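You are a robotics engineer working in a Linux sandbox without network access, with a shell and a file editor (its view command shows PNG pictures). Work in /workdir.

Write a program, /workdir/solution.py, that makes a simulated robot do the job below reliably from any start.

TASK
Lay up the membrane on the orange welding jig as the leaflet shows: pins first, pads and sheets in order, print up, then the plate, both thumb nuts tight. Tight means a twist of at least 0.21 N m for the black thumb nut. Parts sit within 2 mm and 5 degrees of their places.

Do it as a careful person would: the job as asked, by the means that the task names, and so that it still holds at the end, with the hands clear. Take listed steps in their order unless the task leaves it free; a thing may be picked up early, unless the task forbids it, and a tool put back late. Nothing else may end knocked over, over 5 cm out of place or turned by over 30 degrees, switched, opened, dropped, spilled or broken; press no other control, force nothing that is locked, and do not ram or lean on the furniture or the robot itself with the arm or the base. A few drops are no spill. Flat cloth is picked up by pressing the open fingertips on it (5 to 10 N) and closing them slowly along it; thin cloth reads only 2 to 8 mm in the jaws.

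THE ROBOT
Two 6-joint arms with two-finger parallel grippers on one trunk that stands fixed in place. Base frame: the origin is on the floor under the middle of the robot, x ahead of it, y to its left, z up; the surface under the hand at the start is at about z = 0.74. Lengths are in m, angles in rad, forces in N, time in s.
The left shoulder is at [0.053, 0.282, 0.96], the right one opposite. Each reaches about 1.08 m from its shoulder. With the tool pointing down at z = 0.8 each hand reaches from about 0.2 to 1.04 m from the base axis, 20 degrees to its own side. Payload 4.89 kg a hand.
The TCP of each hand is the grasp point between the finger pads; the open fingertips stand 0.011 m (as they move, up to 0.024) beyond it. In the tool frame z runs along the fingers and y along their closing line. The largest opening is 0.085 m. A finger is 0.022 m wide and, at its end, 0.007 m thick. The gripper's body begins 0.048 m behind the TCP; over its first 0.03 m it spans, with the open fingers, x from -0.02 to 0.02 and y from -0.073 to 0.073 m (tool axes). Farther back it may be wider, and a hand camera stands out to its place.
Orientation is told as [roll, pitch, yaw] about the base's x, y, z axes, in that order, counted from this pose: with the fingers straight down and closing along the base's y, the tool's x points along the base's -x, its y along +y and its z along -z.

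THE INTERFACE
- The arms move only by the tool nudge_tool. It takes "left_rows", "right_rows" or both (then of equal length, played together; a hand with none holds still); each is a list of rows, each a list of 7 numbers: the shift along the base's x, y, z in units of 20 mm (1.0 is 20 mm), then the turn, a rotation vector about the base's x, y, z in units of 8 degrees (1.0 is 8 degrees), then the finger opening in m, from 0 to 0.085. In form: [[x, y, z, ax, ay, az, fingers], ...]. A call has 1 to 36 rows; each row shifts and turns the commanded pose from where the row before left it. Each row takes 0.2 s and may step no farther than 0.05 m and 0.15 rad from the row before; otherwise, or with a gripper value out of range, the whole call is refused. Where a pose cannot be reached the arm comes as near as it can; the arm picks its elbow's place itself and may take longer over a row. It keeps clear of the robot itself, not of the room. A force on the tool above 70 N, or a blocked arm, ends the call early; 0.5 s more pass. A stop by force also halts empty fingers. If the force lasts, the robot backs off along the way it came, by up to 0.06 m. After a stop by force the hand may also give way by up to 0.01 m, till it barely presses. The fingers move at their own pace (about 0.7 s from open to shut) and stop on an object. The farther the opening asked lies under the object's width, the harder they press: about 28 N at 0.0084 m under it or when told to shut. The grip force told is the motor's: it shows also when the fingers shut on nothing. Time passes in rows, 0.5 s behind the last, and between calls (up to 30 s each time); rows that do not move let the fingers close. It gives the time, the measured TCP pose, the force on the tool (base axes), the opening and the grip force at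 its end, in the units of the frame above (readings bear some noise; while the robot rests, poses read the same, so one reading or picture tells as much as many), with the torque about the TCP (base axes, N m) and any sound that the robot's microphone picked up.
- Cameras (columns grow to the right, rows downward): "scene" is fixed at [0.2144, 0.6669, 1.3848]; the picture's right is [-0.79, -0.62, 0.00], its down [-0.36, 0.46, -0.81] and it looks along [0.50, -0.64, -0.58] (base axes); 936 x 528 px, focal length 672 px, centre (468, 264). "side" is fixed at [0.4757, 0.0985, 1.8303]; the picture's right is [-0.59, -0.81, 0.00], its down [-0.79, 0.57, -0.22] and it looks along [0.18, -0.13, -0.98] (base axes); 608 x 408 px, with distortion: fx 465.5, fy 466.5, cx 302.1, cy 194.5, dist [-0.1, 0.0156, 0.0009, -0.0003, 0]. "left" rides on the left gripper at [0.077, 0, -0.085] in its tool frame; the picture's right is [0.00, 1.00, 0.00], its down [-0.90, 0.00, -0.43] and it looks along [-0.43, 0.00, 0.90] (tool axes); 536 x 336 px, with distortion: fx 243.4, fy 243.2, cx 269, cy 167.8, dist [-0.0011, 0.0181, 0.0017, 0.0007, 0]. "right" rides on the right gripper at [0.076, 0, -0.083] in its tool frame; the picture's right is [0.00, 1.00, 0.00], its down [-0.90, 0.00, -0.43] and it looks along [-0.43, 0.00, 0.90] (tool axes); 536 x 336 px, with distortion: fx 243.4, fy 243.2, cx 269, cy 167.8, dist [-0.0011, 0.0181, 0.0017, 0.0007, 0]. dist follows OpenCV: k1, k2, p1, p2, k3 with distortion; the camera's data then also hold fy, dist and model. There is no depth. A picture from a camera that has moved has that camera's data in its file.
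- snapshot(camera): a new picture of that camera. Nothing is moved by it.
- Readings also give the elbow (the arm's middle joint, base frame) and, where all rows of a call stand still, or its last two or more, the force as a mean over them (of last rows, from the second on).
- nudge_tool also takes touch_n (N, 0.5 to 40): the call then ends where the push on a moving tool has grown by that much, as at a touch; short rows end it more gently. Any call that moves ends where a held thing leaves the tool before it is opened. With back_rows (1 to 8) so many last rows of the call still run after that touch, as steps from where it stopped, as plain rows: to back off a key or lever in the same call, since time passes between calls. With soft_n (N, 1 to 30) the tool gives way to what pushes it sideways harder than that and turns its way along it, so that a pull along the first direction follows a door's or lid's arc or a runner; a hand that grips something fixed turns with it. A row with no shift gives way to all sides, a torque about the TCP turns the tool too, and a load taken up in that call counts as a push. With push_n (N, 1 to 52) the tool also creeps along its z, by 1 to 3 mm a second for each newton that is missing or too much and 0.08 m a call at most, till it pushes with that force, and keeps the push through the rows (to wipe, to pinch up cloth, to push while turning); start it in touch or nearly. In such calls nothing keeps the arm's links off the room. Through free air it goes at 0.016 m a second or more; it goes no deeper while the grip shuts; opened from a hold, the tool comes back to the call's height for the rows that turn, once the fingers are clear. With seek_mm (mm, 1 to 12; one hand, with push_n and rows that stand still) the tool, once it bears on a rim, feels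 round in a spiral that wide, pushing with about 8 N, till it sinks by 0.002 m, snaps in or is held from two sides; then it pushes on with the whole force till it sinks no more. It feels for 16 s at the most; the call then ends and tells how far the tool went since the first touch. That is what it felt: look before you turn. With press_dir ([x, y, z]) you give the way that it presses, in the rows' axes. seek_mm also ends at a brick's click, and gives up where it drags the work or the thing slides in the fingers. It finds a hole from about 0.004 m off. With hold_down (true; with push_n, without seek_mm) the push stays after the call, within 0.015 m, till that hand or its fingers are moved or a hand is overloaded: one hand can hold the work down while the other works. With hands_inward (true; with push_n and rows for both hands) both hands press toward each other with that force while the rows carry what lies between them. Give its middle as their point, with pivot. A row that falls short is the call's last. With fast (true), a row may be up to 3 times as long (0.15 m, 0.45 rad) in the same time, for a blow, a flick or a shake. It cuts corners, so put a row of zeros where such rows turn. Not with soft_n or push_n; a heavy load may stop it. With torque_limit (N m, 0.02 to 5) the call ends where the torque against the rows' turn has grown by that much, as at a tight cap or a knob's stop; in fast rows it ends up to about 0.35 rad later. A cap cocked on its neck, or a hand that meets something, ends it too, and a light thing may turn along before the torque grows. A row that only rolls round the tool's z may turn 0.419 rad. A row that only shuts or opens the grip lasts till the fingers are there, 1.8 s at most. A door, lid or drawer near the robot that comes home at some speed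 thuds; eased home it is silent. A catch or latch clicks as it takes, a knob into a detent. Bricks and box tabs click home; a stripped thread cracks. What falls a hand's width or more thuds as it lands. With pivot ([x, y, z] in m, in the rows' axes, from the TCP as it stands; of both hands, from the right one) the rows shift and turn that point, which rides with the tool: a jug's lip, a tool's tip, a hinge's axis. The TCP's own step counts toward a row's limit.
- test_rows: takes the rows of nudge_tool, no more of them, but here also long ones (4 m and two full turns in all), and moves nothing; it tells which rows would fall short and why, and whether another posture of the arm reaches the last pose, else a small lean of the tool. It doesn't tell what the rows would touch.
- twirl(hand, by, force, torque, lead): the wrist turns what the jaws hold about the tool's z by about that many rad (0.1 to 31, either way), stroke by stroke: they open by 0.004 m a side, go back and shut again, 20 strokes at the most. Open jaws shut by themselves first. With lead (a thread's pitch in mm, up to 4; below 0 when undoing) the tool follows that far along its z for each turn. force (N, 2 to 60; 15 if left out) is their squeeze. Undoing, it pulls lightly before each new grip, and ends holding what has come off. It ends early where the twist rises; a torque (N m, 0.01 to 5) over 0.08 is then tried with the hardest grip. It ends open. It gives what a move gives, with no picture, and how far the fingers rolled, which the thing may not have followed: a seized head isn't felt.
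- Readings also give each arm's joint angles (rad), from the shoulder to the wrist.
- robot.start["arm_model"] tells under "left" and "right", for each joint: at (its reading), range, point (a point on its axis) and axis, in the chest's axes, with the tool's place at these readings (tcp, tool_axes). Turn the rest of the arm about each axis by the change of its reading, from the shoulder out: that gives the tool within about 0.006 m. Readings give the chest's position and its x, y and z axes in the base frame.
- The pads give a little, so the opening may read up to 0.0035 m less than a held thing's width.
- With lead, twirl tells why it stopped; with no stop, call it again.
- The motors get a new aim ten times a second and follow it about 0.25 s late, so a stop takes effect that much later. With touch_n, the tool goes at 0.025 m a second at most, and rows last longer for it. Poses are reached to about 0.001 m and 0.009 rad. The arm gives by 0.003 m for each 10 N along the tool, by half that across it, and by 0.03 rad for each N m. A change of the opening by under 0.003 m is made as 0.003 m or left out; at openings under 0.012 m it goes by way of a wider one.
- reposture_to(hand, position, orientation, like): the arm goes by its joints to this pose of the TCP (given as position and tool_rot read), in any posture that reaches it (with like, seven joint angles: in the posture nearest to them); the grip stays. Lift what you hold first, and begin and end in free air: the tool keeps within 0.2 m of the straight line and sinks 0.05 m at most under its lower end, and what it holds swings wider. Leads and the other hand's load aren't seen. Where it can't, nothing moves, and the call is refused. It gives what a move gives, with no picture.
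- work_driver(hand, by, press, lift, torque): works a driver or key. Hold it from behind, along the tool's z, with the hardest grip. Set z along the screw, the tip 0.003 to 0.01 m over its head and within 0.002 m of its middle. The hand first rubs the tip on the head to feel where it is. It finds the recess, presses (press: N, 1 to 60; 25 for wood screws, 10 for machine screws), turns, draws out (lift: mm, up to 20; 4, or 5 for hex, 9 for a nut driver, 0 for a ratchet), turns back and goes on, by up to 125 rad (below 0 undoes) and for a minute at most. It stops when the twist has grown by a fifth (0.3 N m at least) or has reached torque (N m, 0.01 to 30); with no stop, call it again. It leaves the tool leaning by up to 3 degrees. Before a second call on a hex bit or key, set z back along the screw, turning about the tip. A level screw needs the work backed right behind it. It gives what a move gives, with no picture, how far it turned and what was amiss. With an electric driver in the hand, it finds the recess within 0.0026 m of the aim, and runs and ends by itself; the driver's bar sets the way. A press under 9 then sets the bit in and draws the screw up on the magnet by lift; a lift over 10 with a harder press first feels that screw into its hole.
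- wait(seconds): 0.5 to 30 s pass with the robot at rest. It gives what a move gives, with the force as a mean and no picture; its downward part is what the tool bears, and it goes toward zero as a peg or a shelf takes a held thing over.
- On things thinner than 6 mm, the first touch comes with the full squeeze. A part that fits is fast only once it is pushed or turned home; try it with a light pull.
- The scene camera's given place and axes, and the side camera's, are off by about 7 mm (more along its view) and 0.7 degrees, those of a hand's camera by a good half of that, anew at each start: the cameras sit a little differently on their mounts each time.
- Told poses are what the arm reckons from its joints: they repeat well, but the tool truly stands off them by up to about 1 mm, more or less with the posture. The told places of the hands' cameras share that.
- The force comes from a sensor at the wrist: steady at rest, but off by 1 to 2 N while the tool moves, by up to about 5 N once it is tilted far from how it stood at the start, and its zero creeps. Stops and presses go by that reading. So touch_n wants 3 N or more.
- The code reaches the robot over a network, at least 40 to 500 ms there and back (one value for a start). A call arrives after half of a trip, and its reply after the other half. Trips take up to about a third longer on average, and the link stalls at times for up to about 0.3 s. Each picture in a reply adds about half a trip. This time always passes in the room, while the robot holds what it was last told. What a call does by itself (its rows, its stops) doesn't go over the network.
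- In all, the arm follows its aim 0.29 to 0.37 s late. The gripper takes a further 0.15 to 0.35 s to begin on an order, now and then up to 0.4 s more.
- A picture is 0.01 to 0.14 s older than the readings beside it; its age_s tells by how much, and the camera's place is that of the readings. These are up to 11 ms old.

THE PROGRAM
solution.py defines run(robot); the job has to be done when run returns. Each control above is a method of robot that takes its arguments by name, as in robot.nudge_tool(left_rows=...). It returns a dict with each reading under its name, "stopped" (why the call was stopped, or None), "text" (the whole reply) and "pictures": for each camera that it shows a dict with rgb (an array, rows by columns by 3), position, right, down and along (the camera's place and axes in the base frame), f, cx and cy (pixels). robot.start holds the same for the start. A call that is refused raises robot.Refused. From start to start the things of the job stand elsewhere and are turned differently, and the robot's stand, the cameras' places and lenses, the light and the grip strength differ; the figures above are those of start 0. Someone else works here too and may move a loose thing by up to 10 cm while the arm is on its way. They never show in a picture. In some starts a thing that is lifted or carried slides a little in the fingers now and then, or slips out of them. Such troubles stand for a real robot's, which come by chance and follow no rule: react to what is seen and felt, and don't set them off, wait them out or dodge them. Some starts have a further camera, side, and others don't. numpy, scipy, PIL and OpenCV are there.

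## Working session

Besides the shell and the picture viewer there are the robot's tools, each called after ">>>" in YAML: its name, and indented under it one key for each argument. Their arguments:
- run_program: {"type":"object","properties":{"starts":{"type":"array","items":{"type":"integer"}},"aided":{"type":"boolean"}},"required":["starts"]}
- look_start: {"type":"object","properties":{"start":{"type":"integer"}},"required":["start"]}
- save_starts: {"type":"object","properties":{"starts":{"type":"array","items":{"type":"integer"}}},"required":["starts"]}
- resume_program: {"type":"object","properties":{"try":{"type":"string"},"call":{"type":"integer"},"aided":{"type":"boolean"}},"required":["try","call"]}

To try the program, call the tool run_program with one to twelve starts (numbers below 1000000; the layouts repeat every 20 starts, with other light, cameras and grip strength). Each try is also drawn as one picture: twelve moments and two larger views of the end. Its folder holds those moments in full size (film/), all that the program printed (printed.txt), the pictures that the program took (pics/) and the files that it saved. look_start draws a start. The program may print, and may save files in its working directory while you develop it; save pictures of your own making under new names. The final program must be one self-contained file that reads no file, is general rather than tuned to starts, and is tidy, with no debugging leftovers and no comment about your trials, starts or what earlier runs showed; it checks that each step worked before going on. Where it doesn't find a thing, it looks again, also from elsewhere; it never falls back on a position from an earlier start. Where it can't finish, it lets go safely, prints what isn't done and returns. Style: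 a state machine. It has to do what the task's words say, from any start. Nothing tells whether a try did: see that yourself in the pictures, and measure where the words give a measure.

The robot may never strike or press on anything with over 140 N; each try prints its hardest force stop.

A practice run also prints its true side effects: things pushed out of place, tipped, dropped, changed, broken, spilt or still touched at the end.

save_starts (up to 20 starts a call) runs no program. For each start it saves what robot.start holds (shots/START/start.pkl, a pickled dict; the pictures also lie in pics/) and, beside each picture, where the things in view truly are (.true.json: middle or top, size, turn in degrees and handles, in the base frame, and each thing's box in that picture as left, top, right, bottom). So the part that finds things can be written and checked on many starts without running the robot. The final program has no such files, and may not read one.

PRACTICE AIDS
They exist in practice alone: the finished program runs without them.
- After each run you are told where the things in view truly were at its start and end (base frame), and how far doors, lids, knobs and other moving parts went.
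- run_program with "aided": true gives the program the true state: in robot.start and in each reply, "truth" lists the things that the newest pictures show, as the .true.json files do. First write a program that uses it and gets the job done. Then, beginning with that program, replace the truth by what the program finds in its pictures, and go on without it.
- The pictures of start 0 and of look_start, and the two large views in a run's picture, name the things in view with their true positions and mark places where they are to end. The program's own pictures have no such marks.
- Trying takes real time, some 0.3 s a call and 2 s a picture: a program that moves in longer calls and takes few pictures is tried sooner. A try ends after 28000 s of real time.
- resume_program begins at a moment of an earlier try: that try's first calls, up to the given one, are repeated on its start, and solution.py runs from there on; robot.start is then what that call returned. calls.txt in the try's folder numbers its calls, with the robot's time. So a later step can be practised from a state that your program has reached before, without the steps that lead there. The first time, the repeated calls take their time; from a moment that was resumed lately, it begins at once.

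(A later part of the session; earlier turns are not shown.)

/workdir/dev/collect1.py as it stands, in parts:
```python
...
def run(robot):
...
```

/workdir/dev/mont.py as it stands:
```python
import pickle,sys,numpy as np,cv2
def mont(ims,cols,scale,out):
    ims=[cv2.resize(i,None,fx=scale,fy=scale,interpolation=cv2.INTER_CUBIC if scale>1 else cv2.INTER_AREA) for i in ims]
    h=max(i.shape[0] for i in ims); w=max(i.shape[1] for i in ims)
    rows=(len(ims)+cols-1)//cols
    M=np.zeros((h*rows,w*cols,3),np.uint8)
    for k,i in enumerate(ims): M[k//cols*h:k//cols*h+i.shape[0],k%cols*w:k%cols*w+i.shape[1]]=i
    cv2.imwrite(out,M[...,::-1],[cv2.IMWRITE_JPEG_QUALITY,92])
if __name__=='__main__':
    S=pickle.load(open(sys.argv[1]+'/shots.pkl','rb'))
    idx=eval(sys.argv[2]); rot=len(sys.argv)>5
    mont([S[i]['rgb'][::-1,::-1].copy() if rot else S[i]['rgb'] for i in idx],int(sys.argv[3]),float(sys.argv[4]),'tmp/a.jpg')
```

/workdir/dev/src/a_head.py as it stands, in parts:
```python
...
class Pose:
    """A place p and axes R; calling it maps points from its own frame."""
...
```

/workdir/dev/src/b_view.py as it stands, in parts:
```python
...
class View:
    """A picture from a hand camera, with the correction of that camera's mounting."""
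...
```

>>> run_program:
  starts: [20,21,22,23,24,26,27,29,31,32,34,50]
  aided: true

```text
start 20: the program ran to its end; ended at 70 s after 56 calls; force stops 0; side effects: none; picture: runs/010_start20/film.png
truly, at the start (base frame, m): silicone pad middle [0.782, 0.314, 0.769], turned -89.0 degrees; green circuit sheet middle [0.864, -0.278, 0.768], turned -91.0 degrees; yellow spacer sheet middle [0.864, 0.31, 0.768], turned -89.0 degrees; white circuit sheet middle [0.7, -0.276, 0.768], turned -91.0 degrees; blue face sheet middle [0.7, 0.312, 0.768], turned -89.0 degrees; silicone pad middle [0.782, -0.28, 0.769], turned -91.0 degrees; pressure plate middle [0.91, 0.017, 0.744], turned -91.0 degrees; register pin middle [0.862, 0.147, 0.754], turned -52.0 degrees; register pin middle [0.852, 0.022, 0.754], turned 87.0 degrees; register pin middle [0.804, -0.079, 0.754], turned 32.0 degrees; black thumb nut middle [0.809, 0.148, 0.749], turned 126.0 degrees; black thumb nut middle [0.595, 0.034, 0.749], turned -117.0 degrees
truly, at the end (base frame, m): silicone pad middle [0.782, 0.314, 0.769], turned -89.0 degrees; green circuit sheet middle [0.864, -0.278, 0.768], turned -91.0 degrees; yellow spacer sheet middle [0.864, 0.31, 0.768], turned -89.0 degrees; white circuit sheet middle [0.7, -0.276, 0.768], turned -91.0 degrees; blue face sheet middle [0.7, 0.312, 0.768], turned -89.0 degrees; silicone pad middle [0.782, -0.28, 0.769], turned -91.0 degrees; pressure plate middle [0.91, 0.017, 0.744], turned -91.0 degrees; register pin middle [0.862, 0.147, 0.754], turned -52.0 degrees; register pin middle [0.852, 0.022, 0.754], turned 87.0 degrees; register pin middle [0.804, -0.079, 0.754], turned 32.0 degrees; black thumb nut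 middle [0.809, 0.148, 0.749], turned 126.0 degrees; black thumb nut middle [0.595, 0.034, 0.749], turned -117.0 degrees; keycap middle [0.717, 0.52, 0.751], turned -85.0 degrees; keycap middle [0.715, 0.574, 0.751], turned -91.0 degrees; keycap middle [0.764, 0.522, 0.751], turned -91.0 degrees; keycap middle [0.715, 0.624, 0.751], turned -93.0 degrees

start 21: the program ran to its end; ended at 66 s after 56 calls; force stops 0; side effects: none; picture: runs/010_start21/film.png
truly, at the start (base frame, m): silicone pad middle [0.632, 0.314, 0.769], turned -89.0 degrees; green circuit sheet middle [0.714, -0.278, 0.768], turned -91.0 degrees; yellow spacer sheet middle [0.714, 0.31, 0.768], turned -89.0 degrees; white circuit sheet middle [0.55, -0.276, 0.768], turned -91.0 degrees; blue face sheet middle [0.55, 0.312, 0.768], turned -89.0 degrees; silicone pad middle [0.632, -0.28, 0.769], turned -91.0 degrees; pressure plate middle [0.76, 0.015, 0.744], turned -92.0 degrees; register pin middle [0.68, 0.059, 0.758], turned -90.0 degrees; register pin middle [0.702, 0.025, 0.754], turned 26.0 degrees; register pin middle [0.488, -0.024, 0.754], turned -21.0 degrees; black thumb nut middle [0.805, 0.235, 0.749], turned 113.0 degrees; black thumb nut middle [0.399, -0.318, 0.749], turned -126.0 degrees; leaflet middle [0.907, -0.023, 0.873], turned -90.0 degrees; keycap middle [0.614, 0.522, 0.751], turned -91.0 degrees; keycap middle [0.665, 0.523, 0.751], turned -88.0 degrees; keycap middle [0.713, 0.521, 0.751], turned -88.0 degrees
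truly, at the end (base frame, m): silicone pad middle [0.632, 0.314, 0.769], turned -89.0 degrees; green circuit sheet middle [0.714, -0.278, 0.768], turned -91.0 degrees; yellow spacer sheet middle [0.714, 0.31, 0.768], turned -89.0 degrees; white circuit sheet middle [0.55, -0.276, 0.768], turned -91.0 degrees; blue face sheet middle [0.55, 0.312, 0.768], turned -89.0 degrees; silicone pad middle [0.632, -0.28, 0.769], turned -91.0 degrees; pressure plate middle [0.76, 0.015, 0.744], turned -92.0 degrees; register pin middle [0.68, 0.059, 0.758], turned -90.0 degrees; register pin middle [0.702, 0.025, 0.754], turned 26.0 degrees; register pin middle [0.488, -0.024, 0.754], turned -21.0 degrees; black thumb nut middle [0.805, 0.235, 0.749], turned 113.0 degrees; black thumb nut middle [0.399, -0.318, 0.749], turned -126.0 degrees; keycap middle [0.567, 0.52, 0.751], turned -85.0 degrees; keycap middle [0.614, 0.522, 0.751], turned -91.0 degrees; keycap middle [0.565, 0.574, 0.751], turned -91.0 degrees; keycap middle [0.616, 0.573, 0.751], turned -94.0 degrees

start 22: the program ran to its end; ended at 71 s after 56 calls; force stops 0; side effects: none; picture: runs/010_start22/film.png
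truly, at the start (base frame, m): silicone pad middle [0.682, 0.264, 0.769], turned -89.0 degrees; green circuit sheet middle [0.764, -0.328, 0.768], turned -91.0 degrees; yellow spacer sheet middle [0.764, 0.26, 0.768], turned -89.0 degrees; white circuit sheet middle [0.6, -0.326, 0.768], turned -91.0 degrees; blue face sheet middle [0.6, 0.262, 0.768], turned -89.0 degrees; silicone pad middle [0.682, -0.33, 0.769], turned -91.0 degrees; pressure plate middle [0.795, -0.028, 0.744], turned -96.0 degrees; register pin middle [0.702, 0.048, 0.754], turned -34.0 degrees; register pin middle [0.73, -0.033, 0.758], turned -90.0 degrees; register pin middle [0.73, -0.075, 0.758], turned -90.0 degrees; black thumb nut middle [0.696, 0.1, 0.749], turned -16.0 degrees; black thumb nut middle [0.866, -0.348, 0.749], turned -119.0 degrees; keycap middle [0.617, 0.47, 0.751], turned -85.0 degrees; keycap middle [0.664, 0.472, 0.751], turned -91.0 degrees; keycap middle [0.715, 0.473, 0.751], turned -88.0 degrees; keycap middle [0.763, 0.471, 0.751], turned -88.0 degrees
truly, at the end (base frame, m): silicone pad middle [0.682, 0.264, 0.769], turned -89.0 degrees; green circuit sheet middle [0.764, -0.328, 0.768], turned -91.0 degrees; yellow spacer sheet middle [0.764, 0.26, 0.768], turned -89.0 degrees; white circuit sheet middle [0.6, -0.326, 0.768], turned -91.0 degrees; blue face sheet middle [0.6, 0.262, 0.768], turned -89.0 degrees; silicone pad middle [0.682, -0.33, 0.769], turned -91.0 degrees; pressure plate middle [0.795, -0.028, 0.744], turned -96.0 degrees; register pin middle [0.702, 0.048, 0.754], turned -34.0 degrees; register pin middle [0.73, -0.033, 0.758], turned -90.0 degrees; register pin middle [0.73, -0.075, 0.758], turned -90.0 degrees; black thumb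 nut middle [0.696, 0.1, 0.749], turned -16.0 degrees; black thumb nut middle [0.866, -0.348, 0.749], turned -119.0 degrees; keycap middle [0.617, 0.47, 0.751], turned -85.0 degrees; keycap middle [0.615, 0.524, 0.751], turned -91.0 degrees; keycap middle [0.664, 0.472, 0.751], turned -91.0 degrees; keycap middle [0.666, 0.523, 0.751], turned -94.0 degrees

start 23: the program ran to its end; ended at 64 s after 56 calls; force stops 0; side effects: none; picture: runs/010_start23/film.png
truly, at the start (base frame, m): silicone pad middle [0.832, 0.264, 0.769], turned -89.0 degrees; green circuit sheet middle [0.914, -0.328, 0.768], turned -91.0 degrees; yellow spacer sheet middle [0.914, 0.26, 0.768], turned -89.0 degrees; white circuit sheet middle [0.75, -0.326, 0.768], turned -91.0 degrees; blue face sheet middle [0.75, 0.262, 0.768], turned -89.0 degrees; silicone pad middle [0.832, -0.33, 0.769], turned -91.0 degrees; pressure plate middle [0.942, -0.02, 0.744], turned -89.0 degrees; register pin middle [0.646, 0.213, 0.754], turned -141.0 degrees; register pin middle [0.88, -0.033, 0.758], turned -90.0 degrees; register pin middle [0.838, -0.031, 0.754], turned 79.0 degrees; black thumb nut middle [0.684, 0.133, 0.749], turned -27.0 degrees; black thumb nut middle [0.628, -0.017, 0.749], turned -55.0 degrees; keycap middle [0.767, 0.47, 0.751], turned -85.0 degrees; keycap middle [0.814, 0.472, 0.751], turned -91.0 degrees; keycap middle [0.765, 0.524, 0.751], turned -91.0 degrees; keycap middle [0.865, 0.473, 0.751], turned -88.0 degrees
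truly, at the end (base frame, m): silicone pad middle [0.832, 0.264, 0.769], turned -89.0 degrees; green circuit sheet middle [0.914, -0.328, 0.768], turned -91.0 degrees; yellow spacer sheet middle [0.914, 0.26, 0.768], turned -89.0 degrees; white circuit sheet middle [0.75, -0.326, 0.768], turned -91.0 degrees; blue face sheet middle [0.75, 0.262, 0.768], turned -89.0 degrees; silicone pad middle [0.832, -0.33, 0.769], turned -91.0 degrees; pressure plate middle [0.942, -0.02, 0.744], turned -89.0 degrees; register pin middle [0.646, 0.213, 0.754], turned -141.0 degrees; register pin middle [0.88, -0.033, 0.758], turned -90.0 degrees; register pin middle [0.838, -0.031, 0.754], turned 79.0 degrees; black thumb nut middle [0.684, 0.133, 0.749], turned -27.0 degrees; black thumb nut middle [0.628, -0.017, 0.749], turned -55.0 degrees; keycap middle [0.767, 0.47, 0.751], turned -85.0 degrees; keycap middle [0.765, 0.524, 0.751], turned -91.0 degrees; keycap middle [0.765, 0.574, 0.751], turned -93.0 degrees; keycap middle [0.814, 0.472, 0.751], turned -91.0 degrees

start 24: the program ran to its end; ended at 73 s after 56 calls; force stops 0; side effects: none; picture: runs/010_start24/film.png
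truly, at the start (base frame, m): silicone pad middle [0.832, 0.364, 0.769], turned -89.0 degrees; green circuit sheet middle [0.914, -0.228, 0.768], turned -91.0 degrees; yellow spacer sheet middle [0.914, 0.36, 0.768], turned -89.0 degrees; white circuit sheet middle [0.75, -0.226, 0.768], turned -91.0 degrees; blue face sheet middle [0.75, 0.362, 0.768], turned -89.0 degrees; silicone pad middle [0.832, -0.23, 0.769], turned -91.0 degrees; pressure plate middle [0.952, 0.087, 0.744], turned -93.0 degrees; register pin middle [0.602, 0.221, 0.754], turned -94.0 degrees; register pin middle [0.88, 0.067, 0.758], turned -90.0 degrees; register pin middle [0.858, -0.033, 0.754], turned 120.0 degrees; black thumb nut middle [0.601, 0.299, 0.749], turned 160.0 degrees; black thumb nut middle [0.907, -0.086, 0.749], turned -129.0 degrees
truly, at the end (base frame, m): silicone pad middle [0.832, 0.364, 0.769], turned -89.0 degrees; green circuit sheet middle [0.914, -0.228, 0.768], turned -91.0 degrees; yellow spacer sheet middle [0.914, 0.36, 0.768], turned -89.0 degrees; white circuit sheet middle [0.75, -0.226, 0.768], turned -91.0 degrees; blue face sheet middle [0.75, 0.362, 0.768], turned -89.0 degrees; silicone pad middle [0.832, -0.23, 0.769], turned -91.0 degrees; pressure plate middle [0.952, 0.087, 0.744], turned -93.0 degrees; register pin middle [0.602, 0.221, 0.754], turned -94.0 degrees; register pin middle [0.88, 0.067, 0.758], turned -90.0 degrees; register pin middle [0.858, -0.033, 0.754], turned 120.0 degrees; black thumb nut middle [0.601, 0.299, 0.749], turned 160.0 degrees; black thumb nut middle [0.907, -0.086, 0.749], turned -129.0 degrees; keycap middle [0.767, 0.57, 0.751], turned -85.0 degrees; keycap middle [0.765, 0.624, 0.751], turned -91.0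 degrees; keycap middle [0.765, 0.674, 0.751], turned -93.0 degrees; keycap middle [0.814, 0.572, 0.751], turned -91.0 degrees

start 26: the program ran to its end; ended at 67 s after 56 calls; force stops 0; side effects: none; picture: runs/010_start26/film.png
truly, at the start (base frame, m): silicone pad middle [0.832, 0.264, 0.769], turned -89.0 degrees; green circuit sheet middle [0.914, -0.328, 0.768], turned -91.0 degrees; yellow spacer sheet middle [0.914, 0.26, 0.768], turned -89.0 degrees; white circuit sheet middle [0.75, -0.326, 0.768], turned -91.0 degrees; blue face sheet middle [0.75, 0.262, 0.768], turned -89.0 degrees; silicone pad middle [0.832, -0.33, 0.769], turned -91.0 degrees; pressure plate middle [0.944, -0.077, 0.744], turned -96.0 degrees; register pin middle [0.968, 0.098, 0.754], turned -165.0 degrees; register pin middle [0.88, -0.033, 0.758], turned -90.0 degrees; register pin middle [0.837, -0.147, 0.754], turned 34.0 degrees; black thumb nut middle [0.977, 0.14, 0.749], turned -12.0 degrees; black thumb nut middle [0.815, -0.2, 0.749], turned 144.0 degrees
truly, at the end (base frame, m): silicone pad middle [0.832, 0.264, 0.769], turned -89.0 degrees; green circuit sheet middle [0.914, -0.328, 0.768], turned -91.0 degrees; yellow spacer sheet middle [0.914, 0.26, 0.768], turned -89.0 degrees; white circuit sheet middle [0.75, -0.326, 0.768], turned -91.0 degrees; blue face sheet middle [0.75, 0.262, 0.768], turned -89.0 degrees; silicone pad middle [0.832, -0.33, 0.769], turned -91.0 degrees; pressure plate middle [0.944, -0.077, 0.744], turned -96.0 degrees; register pin middle [0.968, 0.098, 0.754], turned -165.0 degrees; register pin middle [0.88, -0.033, 0.758], turned -90.0 degrees; register pin middle [0.837, -0.147, 0.754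], turned 34.0 degrees; black thumb nut middle [0.977, 0.14, 0.749], turned -12.0 degrees; black thumb nut middle [0.815, -0.2, 0.749], turned 144.0 degrees; keycap middle [0.767, 0.47, 0.751], turned -85.0 degrees; keycap middle [0.765, 0.524, 0.751], turned -91.0 degrees; keycap middle [0.765, 0.574, 0.751], turned -93.0 degrees; keycap middle [0.814, 0.472, 0.751], turned -91.0 degrees

start 27: the program ran to its end; ended at 70 s after 56 calls; force stops 0; side effects: none; picture: runs/010_start27/film.png
truly, at the start (base frame, m): silicone pad middle [0.732, 0.314, 0.769], turned -89.0 degrees; green circuit sheet middle [0.814, -0.278, 0.768], turned -91.0 degrees; yellow spacer sheet middle [0.814, 0.31, 0.768], turned -89.0 degrees; white circuit sheet middle [0.65, -0.276, 0.768], turned -91.0 degrees; blue face sheet middle [0.65, 0.312, 0.768], turned -89.0 degrees; silicone pad middle [0.732, -0.28, 0.769], turned -91.0 degrees; pressure plate middle [0.86, 0.017, 0.744], turned -91.0 degrees; register pin middle [0.797, 0.129, 0.754], turned 156.0 degrees; register pin middle [0.78, 0.017, 0.758], turned -90.0 degrees; register pin middle [0.766, -0.085, 0.754], turned 175.0 degrees; black thumb nut middle [0.485, 0.358, 0.749], turned -142.0 degrees; black thumb nut middle [0.804, -0.067, 0.749], turned 179.0 degrees; keycap middle [0.667, 0.52, 0.751], turned -85.0 degrees; keycap middle [0.714, 0.522, 0.751], turned -91.0 degrees; keycap middle [0.765, 0.523, 0.751], turned -88.0 degrees; keycap middle [0.665, 0.574, 0.751], turned -91.0 degrees
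truly, at the end (base frame, m): silicone pad middle [0.732, 0.314, 0.769], turned -89.0 degrees; green circuit sheet middle [0.814, -0.278, 0.768], turned -91.0 degrees; yellow spacer sheet middle [0.814, 0.31, 0.768], turned -89.0 degrees; white circuit sheet middle [0.65, -0.276, 0.768], turned -91.0 degrees; blue face sheet middle [0.65, 0.312, 0.768], turned -89.0 degrees; silicone pad middle [0.732, -0.28, 0.769], turned -91.0 degrees; pressure plate middle [0.86, 0.017, 0.744], turned -91.0 degrees; register pin middle [0.797, 0.129, 0.754], turned 156.0 degrees; register pin middle [0.78, 0.017, 0.758], turned -90.0 degrees; register pin middle [0.766, -0.085, 0.754], turned 175.0 degrees; black thumb nut middle [0.485, 0.358, 0.749], turned -142.0 degrees; black thumb nut middle [0.804, -0.067, 0.749], turned 179.0 degrees; keycap middle [0.667, 0.52, 0.751], turned -85.0 degrees; keycap middle [0.665, 0.574, 0.751], turned -91.0 degrees; keycap middle [0.714, 0.522, 0.751], turned -91.0 degrees; keycap middle [0.665, 0.624, 0.751], turned -93.0 degrees

start 29: the program ran to its end; ended at 69 s after 56 calls; force stops 0; side effects: none; picture: runs/010_start29/film.png
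truly, at the start (base frame, m): silicone pad middle [0.832, 0.364, 0.769], turned -89.0 degrees; green circuit sheet middle [0.914, -0.228, 0.768], turned -91.0 degrees; yellow spacer sheet middle [0.914, 0.36, 0.768], turned -89.0 degrees; white circuit sheet middle [0.75, -0.226, 0.768], turned -91.0 degrees; blue face sheet middle [0.75, 0.362, 0.768], turned -89.0 degrees; silicone pad middle [0.832, -0.23, 0.769], turned -91.0 degrees; pressure plate middle [0.947, 0.084, 0.744], turned -91.0 degrees; register pin middle [0.89, 0.155, 0.754], turned 83.0 degrees; register pin middle [0.833, 0.067, 0.754], turned -47.0 degrees; register pin middle [0.88, 0.025, 0.758], turned -90.0 degrees; black thumb nut middle [0.636, 0.276, 0.749], turned -66.0 degrees; black thumb nut middle [0.843, 0.013, 0.749], turned -12.0 degrees; keycap middle [0.767, 0.57, 0.751], turned -85.0 degrees; keycap middle [0.814, 0.572, 0.751], turned -91.0 degrees; keycap middle [0.765, 0.624, 0.751], turned -91.0 degrees; keycap middle [0.865, 0.573, 0.751], turned -88.0 degrees
truly, at the end (base frame, m): silicone pad middle [0.832, 0.364, 0.769], turned -89.0 degrees; green circuit sheet middle [0.914, -0.228, 0.768], turned -91.0 degrees; yellow spacer sheet middle [0.914, 0.36, 0.768], turned -89.0 degrees; white circuit sheet middle [0.75, -0.226, 0.768], turned -91.0 degrees; blue face sheet middle [0.75, 0.362, 0.768], turned -89.0 degrees; silicone pad middle [0.832, -0.23, 0.769], turned -91.0 degrees; pressure plate middle [0.947, 0.084, 0.744], turned -91.0 degrees; register pin middle [0.89, 0.155, 0.754], turned 83.0 degrees; register pin middle [0.833, 0.067, 0.754], turned -47.0 degrees; register pin middle [0.88, 0.025, 0.758], turned -90.0 degrees; black thumb nut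 middle [0.636, 0.276, 0.749], turned -66.0 degrees; black thumb nut middle [0.843, 0.013, 0.749], turned -12.0 degrees; keycap middle [0.767, 0.57, 0.751], turned -85.0 degrees; keycap middle [0.765, 0.624, 0.751], turned -91.0 degrees; keycap middle [0.765, 0.674, 0.751], turned -93.0 degrees; keycap middle [0.814, 0.572, 0.751], turned -91.0 degrees

start 31: the program ran to its end; ended at 72 s after 56 calls; force stops 0; side effects: none; picture: runs/010_start31/film.png
truly, at the start (base frame, m): silicone pad middle [0.682, 0.264, 0.769], turned -89.0 degrees; green circuit sheet middle [0.764, -0.328, 0.768], turned -91.0 degrees; yellow spacer sheet middle [0.764, 0.26, 0.768], turned -89.0 degrees; white circuit sheet middle [0.6, -0.326, 0.768], turned -91.0 degrees; blue face sheet middle [0.6, 0.262, 0.768], turned -89.0 degrees; silicone pad middle [0.682, -0.33, 0.769], turned -91.0 degrees; pressure plate middle [0.819, -0.046, 0.744], turned -89.0 degrees; register pin middle [0.707, -0.005, 0.754], turned 176.0 degrees; register pin middle [0.73, -0.033, 0.758], turned -90.0 degrees; register pin middle [0.728, -0.171, 0.754], turned 133.0 degrees; black thumb nut middle [0.745, 0.064, 0.749], turned 159.0 degrees; black thumb nut middle [0.86, -0.262, 0.749], turned -48.0 degrees; keycap middle [0.617, 0.47, 0.751], turned -85.0 degrees; keycap middle [0.664, 0.472, 0.751], turned -91.0 degrees; keycap middle [0.715, 0.473, 0.751], turned -88.0 degrees; keycap middle [0.763, 0.471, 0.751], turned -88.0 degrees
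truly, at the end (base frame, m): silicone pad middle [0.682, 0.264, 0.769], turned -89.0 degrees; green circuit sheet middle [0.764, -0.328, 0.768], turned -91.0 degrees; yellow spacer sheet middle [0.764, 0.26, 0.768], turned -89.0 degrees; white circuit sheet middle [0.6, -0.326, 0.768], turned -91.0 degrees; blue face sheet middle [0.6, 0.262, 0.768], turned -89.0 degrees; silicone pad middle [0.682, -0.33, 0.769], turned -91.0 degrees; pressure plate middle [0.819, -0.046, 0.744], turned -89.0 degrees; register pin middle [0.707, -0.005, 0.754], turned 176.0 degrees; register pin middle [0.73, -0.033, 0.758], turned -90.0 degrees; register pin middle [0.728, -0.171, 0.754], turned 133.0 degrees; black thumb nut middle [0.745, 0.064, 0.749], turned 159.0 degrees; black thumb nut middle [0.86, -0.262, 0.749], turned -48.0 degrees; keycap middle [0.617, 0.47, 0.751], turned -85.0 degrees; keycap middle [0.615, 0.524, 0.751], turned -91.0 degrees; keycap middle [0.664, 0.472, 0.751], turned -91.0 degrees; keycap middle [0.666, 0.523, 0.751], turned -94.0 degrees

start 32: the program ran to its end; ended at 89 s after 56 calls; force stops 0; side effects: none; picture: runs/010_start32/film.png
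truly, at the start (base frame, m): silicone pad middle [0.682, 0.314, 0.769], turned -89.0 degrees; green circuit sheet middle [0.764, -0.278, 0.768], turned -91.0 degrees; yellow spacer sheet middle [0.764, 0.31, 0.768], turned -89.0 degrees; white circuit sheet middle [0.6, -0.276, 0.768], turned -91.0 degrees; blue face sheet middle [0.6, 0.312, 0.768], turned -89.0 degrees; silicone pad middle [0.682, -0.28, 0.769], turned -91.0 degrees; pressure plate middle [0.8, 0.025, 0.744], turned -97.0 degrees; register pin middle [0.431, 0.272, 0.754], turned -3.0 degrees; register pin middle [0.73, 0.017, 0.758], turned -90.0 degrees; register pin middle [0.844, -0.155, 0.754], turned 142.0 degrees; black thumb nut middle [0.488, 0.147, 0.749], turned 98.0 degrees; black thumb nut middle [0.856, -0.26, 0.749], turned -121.0 degrees; keycap middle [0.617, 0.52, 0.751], turned -85.0 degrees; keycap middle [0.664, 0.522, 0.751], turned -91.0 degrees
truly, at the end (base frame, m): silicone pad middle [0.682, 0.314, 0.769], turned -89.0 degrees; green circuit sheet middle [0.764, -0.278, 0.768], turned -91.0 degrees; yellow spacer sheet middle [0.764, 0.31, 0.768], turned -89.0 degrees; white circuit sheet middle [0.6, -0.276, 0.768], turned -91.0 degrees; blue face sheet middle [0.6, 0.312, 0.768], turned -89.0 degrees; silicone pad middle [0.682, -0.28, 0.769], turned -91.0 degrees; pressure plate middle [0.8, 0.025, 0.744], turned -97.0 degrees; register pin middle [0.431, 0.272, 0.754], turned -3.0 degrees; register pin middle [0.73, 0.017, 0.758], turned -90.0 degrees; register pin middle [0.844, -0.155, 0.754], turned 142.0 degrees; black thumb nut middle [0.488, 0.147, 0.749], turned 98.0 degrees; black thumb nut middle [0.856, -0.26, 0.749], turned -121.0 degrees; keycap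 middle [0.617, 0.52, 0.751], turned -85.0 degrees; keycap middle [0.615, 0.574, 0.751], turned -91.0 degrees; keycap middle [0.664, 0.522, 0.751], turned -91.0 degrees; keycap middle [0.666, 0.573, 0.751], turned -94.0 degrees

start 34: the program ran to its end; ended at 66 s after 56 calls; force stops 0; side effects: none; picture: runs/010_start34/film.png
truly, at the start (base frame, m): silicone pad middle [0.732, 0.264, 0.769], turned -89.0 degrees; green circuit sheet middle [0.814, -0.328, 0.768], turned -91.0 degrees; yellow spacer sheet middle [0.814, 0.26, 0.768], turned -89.0 degrees; white circuit sheet middle [0.65, -0.326, 0.768], turned -91.0 degrees; blue face sheet middle [0.65, 0.262, 0.768], turned -89.0 degrees; silicone pad middle [0.732, -0.33, 0.769], turned -91.0 degrees; pressure plate middle [0.856, -0.101, 0.744], turned -89.0 degrees; register pin middle [0.855, 0.053, 0.754], turned 121.0 degrees; register pin middle [0.78, -0.033, 0.758], turned -90.0 degrees; register pin middle [0.789, -0.152, 0.754], turned 159.0 degrees; black thumb nut middle [0.931, 0.215, 0.749], turned 44.0 degrees; black thumb nut middle [0.909, -0.323, 0.749], turned -80.0 degrees
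truly, at the end (base frame, m): silicone pad middle [0.732, 0.264, 0.769], turned -89.0 degrees; green circuit sheet middle [0.814, -0.328, 0.768], turned -91.0 degrees; yellow spacer sheet middle [0.814, 0.26, 0.768], turned -89.0 degrees; white circuit sheet middle [0.65, -0.326, 0.768], turned -91.0 degrees; blue face sheet middle [0.65, 0.262, 0.768], turned -89.0 degrees; silicone pad middle [0.732, -0.33, 0.769], turned -91.0 degrees; pressure plate middle [0.856, -0.101, 0.744], turned -89.0 degrees; register pin middle [0.855, 0.053, 0.754], turned 121.0 degrees; register pin middle [0.78, -0.033, 0.758], turned -90.0 degrees; register pin middle [0.789, -0.152, 0.754], turned 159.0 degrees; black thumb nut middle [0.931, 0.215, 0.749], turned 44.0 degrees; black thumb nut middle [0.909, -0.323, 0.749], turned -80.0 degrees; keycap middle [0.667, 0.471, 0.751], turned -85.0 degrees; keycap middle [0.665, 0.524, 0.751], turned -91.0 degrees; keycap middle [0.714, 0.472, 0.751], turned -91.0 degrees; keycap middle [0.665, 0.574, 0.751], turned -93.0 degrees

start 50: the program ran to its end; ended at 71 s after 56 calls; force stops 0; side effects: none; picture: runs/010_start50/film.png
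truly, at the start (base frame, m): silicone pad middle [0.832, 0.414, 0.769], turned -89.0 degrees; green circuit sheet middle [0.914, -0.178, 0.768], turned -91.0 degrees; yellow spacer sheet middle [0.914, 0.41, 0.768], turned -89.0 degrees; white circuit sheet middle [0.75, -0.176, 0.768], turned -91.0 degrees; blue face sheet middle [0.75, 0.412, 0.768], turned -89.0 degrees; silicone pad middle [0.832, -0.18, 0.769], turned -91.0 degrees; pressure plate middle [0.94, 0.135, 0.744], turned -90.0 degrees; register pin middle [0.843, 0.203, 0.745], turned 92.0 degrees; register pin middle [0.831, 0.169, 0.754], turned -4.0 degrees; register pin middle [0.837, 0.055, 0.754], turned 57.0 degrees; black thumb nut middle [0.872, 0.232, 0.749], turned 83.0 degrees; black thumb nut middle [0.842, -0.003, 0.749], turned 75.0 degrees
truly, at the end (base frame, m): silicone pad middle [0.832, 0.414, 0.769], turned -89.0 degrees; green circuit sheet middle [0.914, -0.178, 0.768], turned -91.0 degrees; yellow spacer sheet middle [0.914, 0.41, 0.768], turned -89.0 degrees; white circuit sheet middle [0.75, -0.176, 0.768], turned -91.0 degrees; blue face sheet middle [0.75, 0.412, 0.768], turned -89.0 degrees; silicone pad middle [0.832, -0.18, 0.769], turned -91.0 degrees; pressure plate middle [0.94, 0.135, 0.744], turned -90.0 degrees; register pin middle [0.843, 0.203, 0.745], turned 92.0 degrees; register pin middle [0.831, 0.169, 0.754], turned -4.0 degrees; register pin middle [0.837, 0.055, 0.754], turned 57.0 degrees; black thumb nut middle [0.872, 0.232, 0.749], turned 83.0 degrees; black thumb nut middle [0.842, -0.003, 0.749], turned 75.0 degrees; keycap middle [0.767, 0.62, 0.751], turned -85.0 degrees; keycap middle [0.765, 0.674, 0.751], turned -91.0 degrees; keycap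 middle [0.765, 0.724, 0.751], turned -93.0 degrees; keycap middle [0.814, 0.622, 0.751], turned -91.0 degrees
```

```bash
cd /workdir; cat > dev/data.py <<'EOF'
import sys,glob,pickle,importlib,numpy as np,cv2,subprocess
sys.path.insert(0,'/workdir/dev'); sys.path.insert(0,'/workdir/tmp')
subprocess.run('cat /workdir/dev/src/[a-g]_*.py > /workdir/tmp/sol.py',shell=True)
from sol import *
import sol
from mont import mont
np.set_printoptions(precision=4,suppress=True,linewidth=160)
def mkview(s,mount=None):
    p=dict(s['pic']); p['rgb']=cv2.imdecode(p['rgb'],1)
    v=View(p,Pose(*s['tool']),s['w'],np.zeros(6) if mount is None else mount); v.tag=s['tag']; v.hand=s['hand']; return v
def load(start):
    d=pickle.load(open(glob.glob(f'/workdir/runs/0*_start{start}/data.pkl')[0],'rb'))
    V=[mkview(s) for s in d['shots']]
    T={}
    for s in d['shots']:
        for t in s['truth']:
            if not any(k[0]==t['name'] and np.hypot(k[1]-t['centre'][0],k[2]-t['centre'][1])<0.004 for k in T): T[(t['name'],*t['centre'])]=t
    return d['J'],V,list(T.values())
STARTS=[20,21,22,23,24,25,26,27,28,29,30,31,32,34,36,50]
def show(v):
    im=np.clip(v.rgb,0,255).astype(np.uint8).copy()
    cs,_=cv2.findContours((v.clear<0.5).astype(np.uint8),cv2.RETR_LIST,cv2.CHAIN_APPROX_SIMPLE)
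    cv2.drawContours(im,cs,-1,(255,0,255),1); return im
EOF
python3 - <<'EOF'
import sys; sys.path.insert(0,'dev')
from data import *
J,V,T=load(25)
mont([show(V[i])[::-1,::-1].copy() for i in (0,2,3,5,7,8,9,10,11)],3,0.95,'tmp/a.jpg')
EOF
```

```text
(no output)
```

View /workdir/tmp/a.jpg

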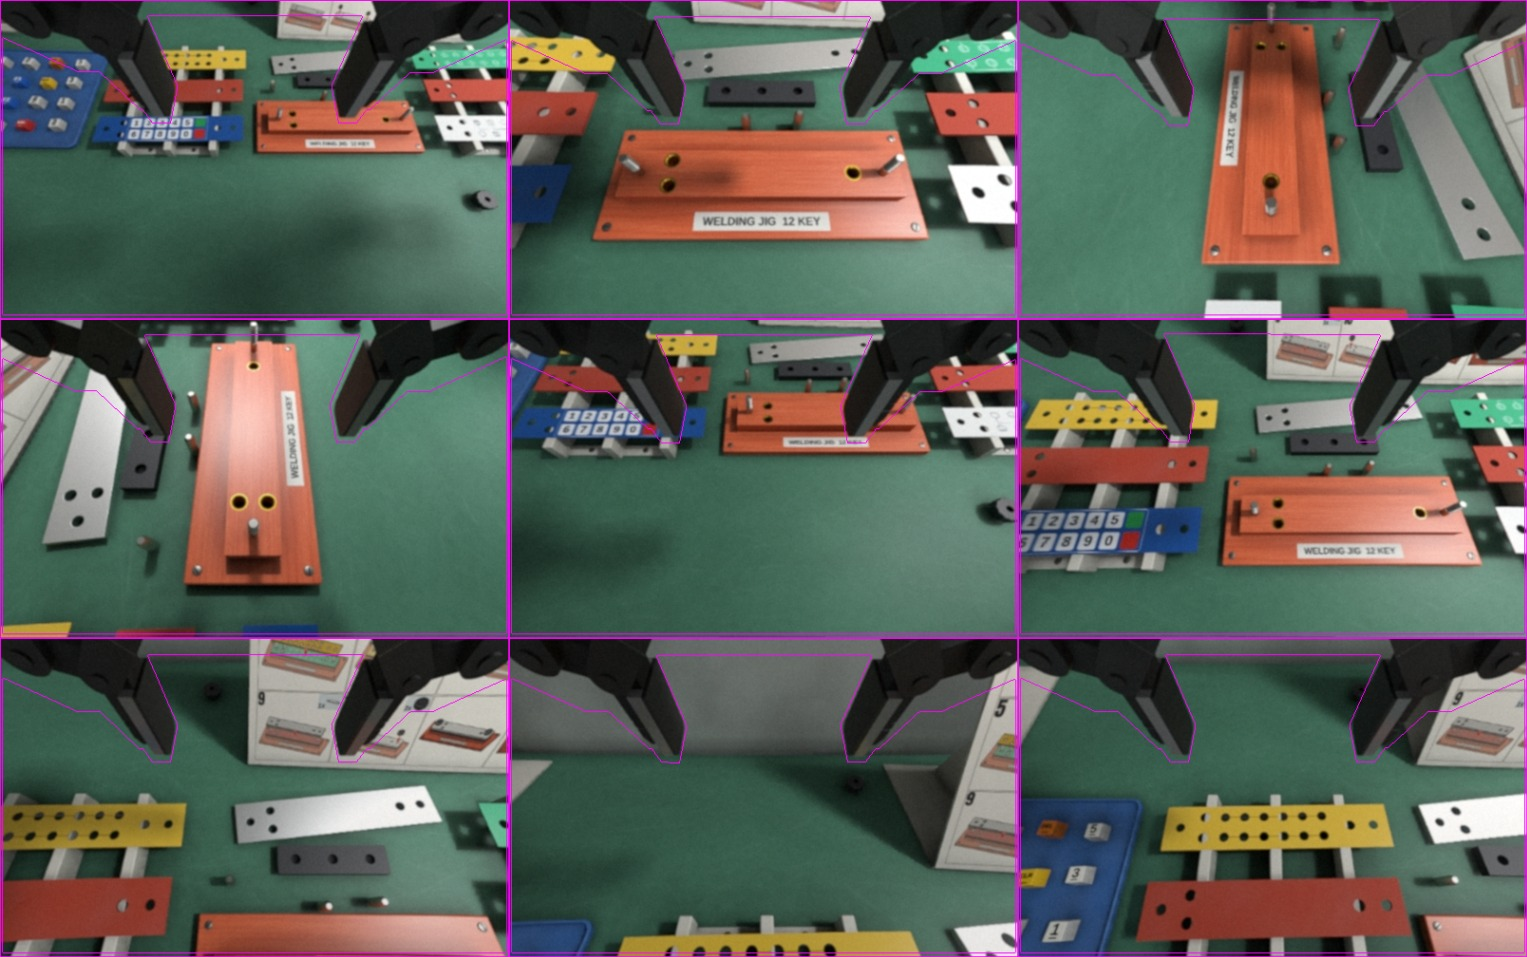

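```bash
cd /workdir; ls dev dev/src runs; cat dev/src/a_head.py
```

```text
dev:
collect1.py
data.py
e1.py
e2.py
e3.py
e4.py
e5.py
e6.py
lib0.py
m1.py
m2.py
mont.py
src
vis0.py

dev/src:
a_head.py
b_view.py
f_arm.py

runs:
002_start11
003_start1
004_start1
005_start1
006_start5
007_start1
008_start1
009_start25
009_start28
009_start30
009_start36
010_start20
010_start21
010_start22
010_start23
010_start24
010_start26
010_start27
010_start29
010_start31
010_start32
010_start34
010_start50
"""Lay up the membrane stack on the welding jig.

A state machine (class Job) finds the jig, calibrates both hand cameras on it, surveys the
bench and then works through the leaflet: three pins, pad, green, yellow, white and blue
sheet, pad, plate and two thumb nuts.  Lengths are in m, angles in rad, forces in N.
"""
from dataclasses import dataclass, field

import cv2
import numpy as np
from scipy import ndimage
from scipy.optimize import least_squares
from scipy.spatial.transform import Rotation

BENCH = 0.74                        # height of the bench as told; refined by touch

# The jig, in its own frame: origin on the bench under its middle, y along the bed.
BASE_SIZE = (0.110, 0.290, 0.012)
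BED_SIZE = (0.044, 0.250, 0.028)
BUSHINGS = ((0.0, -0.082), (0.012, 0.082), (-0.012, 0.082))
STUDS = ((0.0, 0.108), (0.0, -0.108))
SCREWS = ((0.045, 0.135), (-0.045, 0.135), (0.045, -0.135), (-0.045, -0.135))
LABEL = (-0.040, 0.0, 0.016, 0.120)             # middle x, y and size
BUSHING_RADIUS, SCREW_RADIUS, STUD_TOP = 0.0072, 0.004, 0.059
PIN_SEAT = 0.016                                # height of a seated pin's foot

# The parts.
PIN_LENGTH, PIN_WIDTH, PIN_TIP_RADIUS = 0.029, 0.010, 0.003
NUT_HEIGHT, NUT_WIDTH, NUT_BORE = 0.017, 0.030, 0.008
LAYER_WIDTH, LAYER_LENGTH = 0.050, 0.250
RACK_HEIGHT = 0.028
HOLDER_SIZE = (0.030, 0.126, 0.010)
LEAFLET_SIZE = (0.193, 0.420, 0.265)

UP = np.array([0.0, 0.0, 1.0])
FINGERS_DOWN = np.diag([-1.0, 1.0, -1.0])
WIDE_OPEN = 0.085


class Trouble(Exception):
    """A step did not work."""


# ---------------------------------------------------------------- geometry

def turn(vector):
    return Rotation.from_rotvec(vector).as_matrix()


def turn_vector(matrix):
    return Rotation.from_matrix(matrix).as_rotvec()


def unit(vector):
    return vector / np.linalg.norm(vector, axis=-1, keepdims=True)


def wrap(angle, period=2 * np.pi):
    return (angle + period / 2) % period - period / 2


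class Pose:
    """A place p and axes R; calling it maps points from its own frame."""

    def __init__(self, p=(0, 0, 0), R=None):
        self.p = np.array(p, float)
        self.R = np.eye(3) if R is None else R

    @classmethod
    def flat(cls, x, y, z, yaw=0.0):
        return cls((x, y, z), turn(yaw * UP))

    def __call__(self, points):
        return np.asarray(points, float) @ self.R.T + self.p

    def __mul__(self, other):
        return Pose(self(other.p), self.R @ other.R)

    def inverse(self):
        return Pose(-self.R.T @ self.p, self.R.T)

    def shifted(self, shift):
        return Pose(self.p + shift, self.R)

    def nudged(self, step):
        """Shifted by step[:3] and turned by step[3:], both in its own axes."""
        return self * Pose(step[:3], turn(step[3:6]))

    @property
    def yaw(self):
        return np.arctan2(-self.R[0, 1], self.R[1, 1])

    @property
    def tilt(self):
        return np.arccos(np.clip(self.R[2, 2], -1, 1))


def tool_axes(yaw, lean=(0.0, 0.0)):
    """Fingers down, turned by yaw, then leaned by a level rotation vector."""
    return turn([lean[0], lean[1], 0.0]) @ turn(yaw * UP) @ FINGERS_DOWN


def split_axes(R):
    """The inverse of tool_axes: [yaw, lean x, lean y]."""
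    axis = np.cross(-UP, R[:, 2])
    sine = np.linalg.norm(axis)
    lean = axis * (np.arctan2(sine, -R[2, 2]) / sine) if sine > 1e-9 else np.zeros(3)
    return np.array([Pose(R=turn(-lean) @ R).yaw, lean[0], lean[1]])


def corners(x, y, z):
    return np.array([(a, b, c) for a in x for b in y for c in z], float)


def fingertip(opening):
    """How far the fingertips stand beyond the TCP."""
    return np.interp(opening, [0.01, 0.02, 0.03, 0.05, 0.066, 0.085],
                     [0.0243, 0.0241, 0.0237, 0.0211, 0.0172, 0.011])


def hand_pieces(opening):
    """The gripper as convex pieces in the tool frame, each given by 8 corners."""
    tip, y = fingertip(opening), opening / 2

    def piece(near, far):
        return np.vstack([corners((-x, x), ys, (z,)) for x, ys, z in (near, far)])

    finger = [piece((0.011, (y, y + 0.007), tip), (0.011, (y, y + 0.008), tip - 0.038)),
              piece((0.008, (y, y + 0.011), tip - 0.007), (0.008, (y, y + 0.018), tip - 0.036)),
              piece((0.015, (y + 0.002, y + 0.018), tip - 0.036),
                    (0.020, (0.6 * y, y + 0.036), tip - 0.062)),
              piece((0.020, (0.6 * y, y + 0.036), tip - 0.062), (0.020, (0.0, 0.070), -0.078))]
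    palm = piece((0.020, (-0.03, 0.03), -0.048), (0.038, (-0.04, 0.04), -0.078))
    return finger + [p * (1, -1, 1) for p in finger] + [palm]
```

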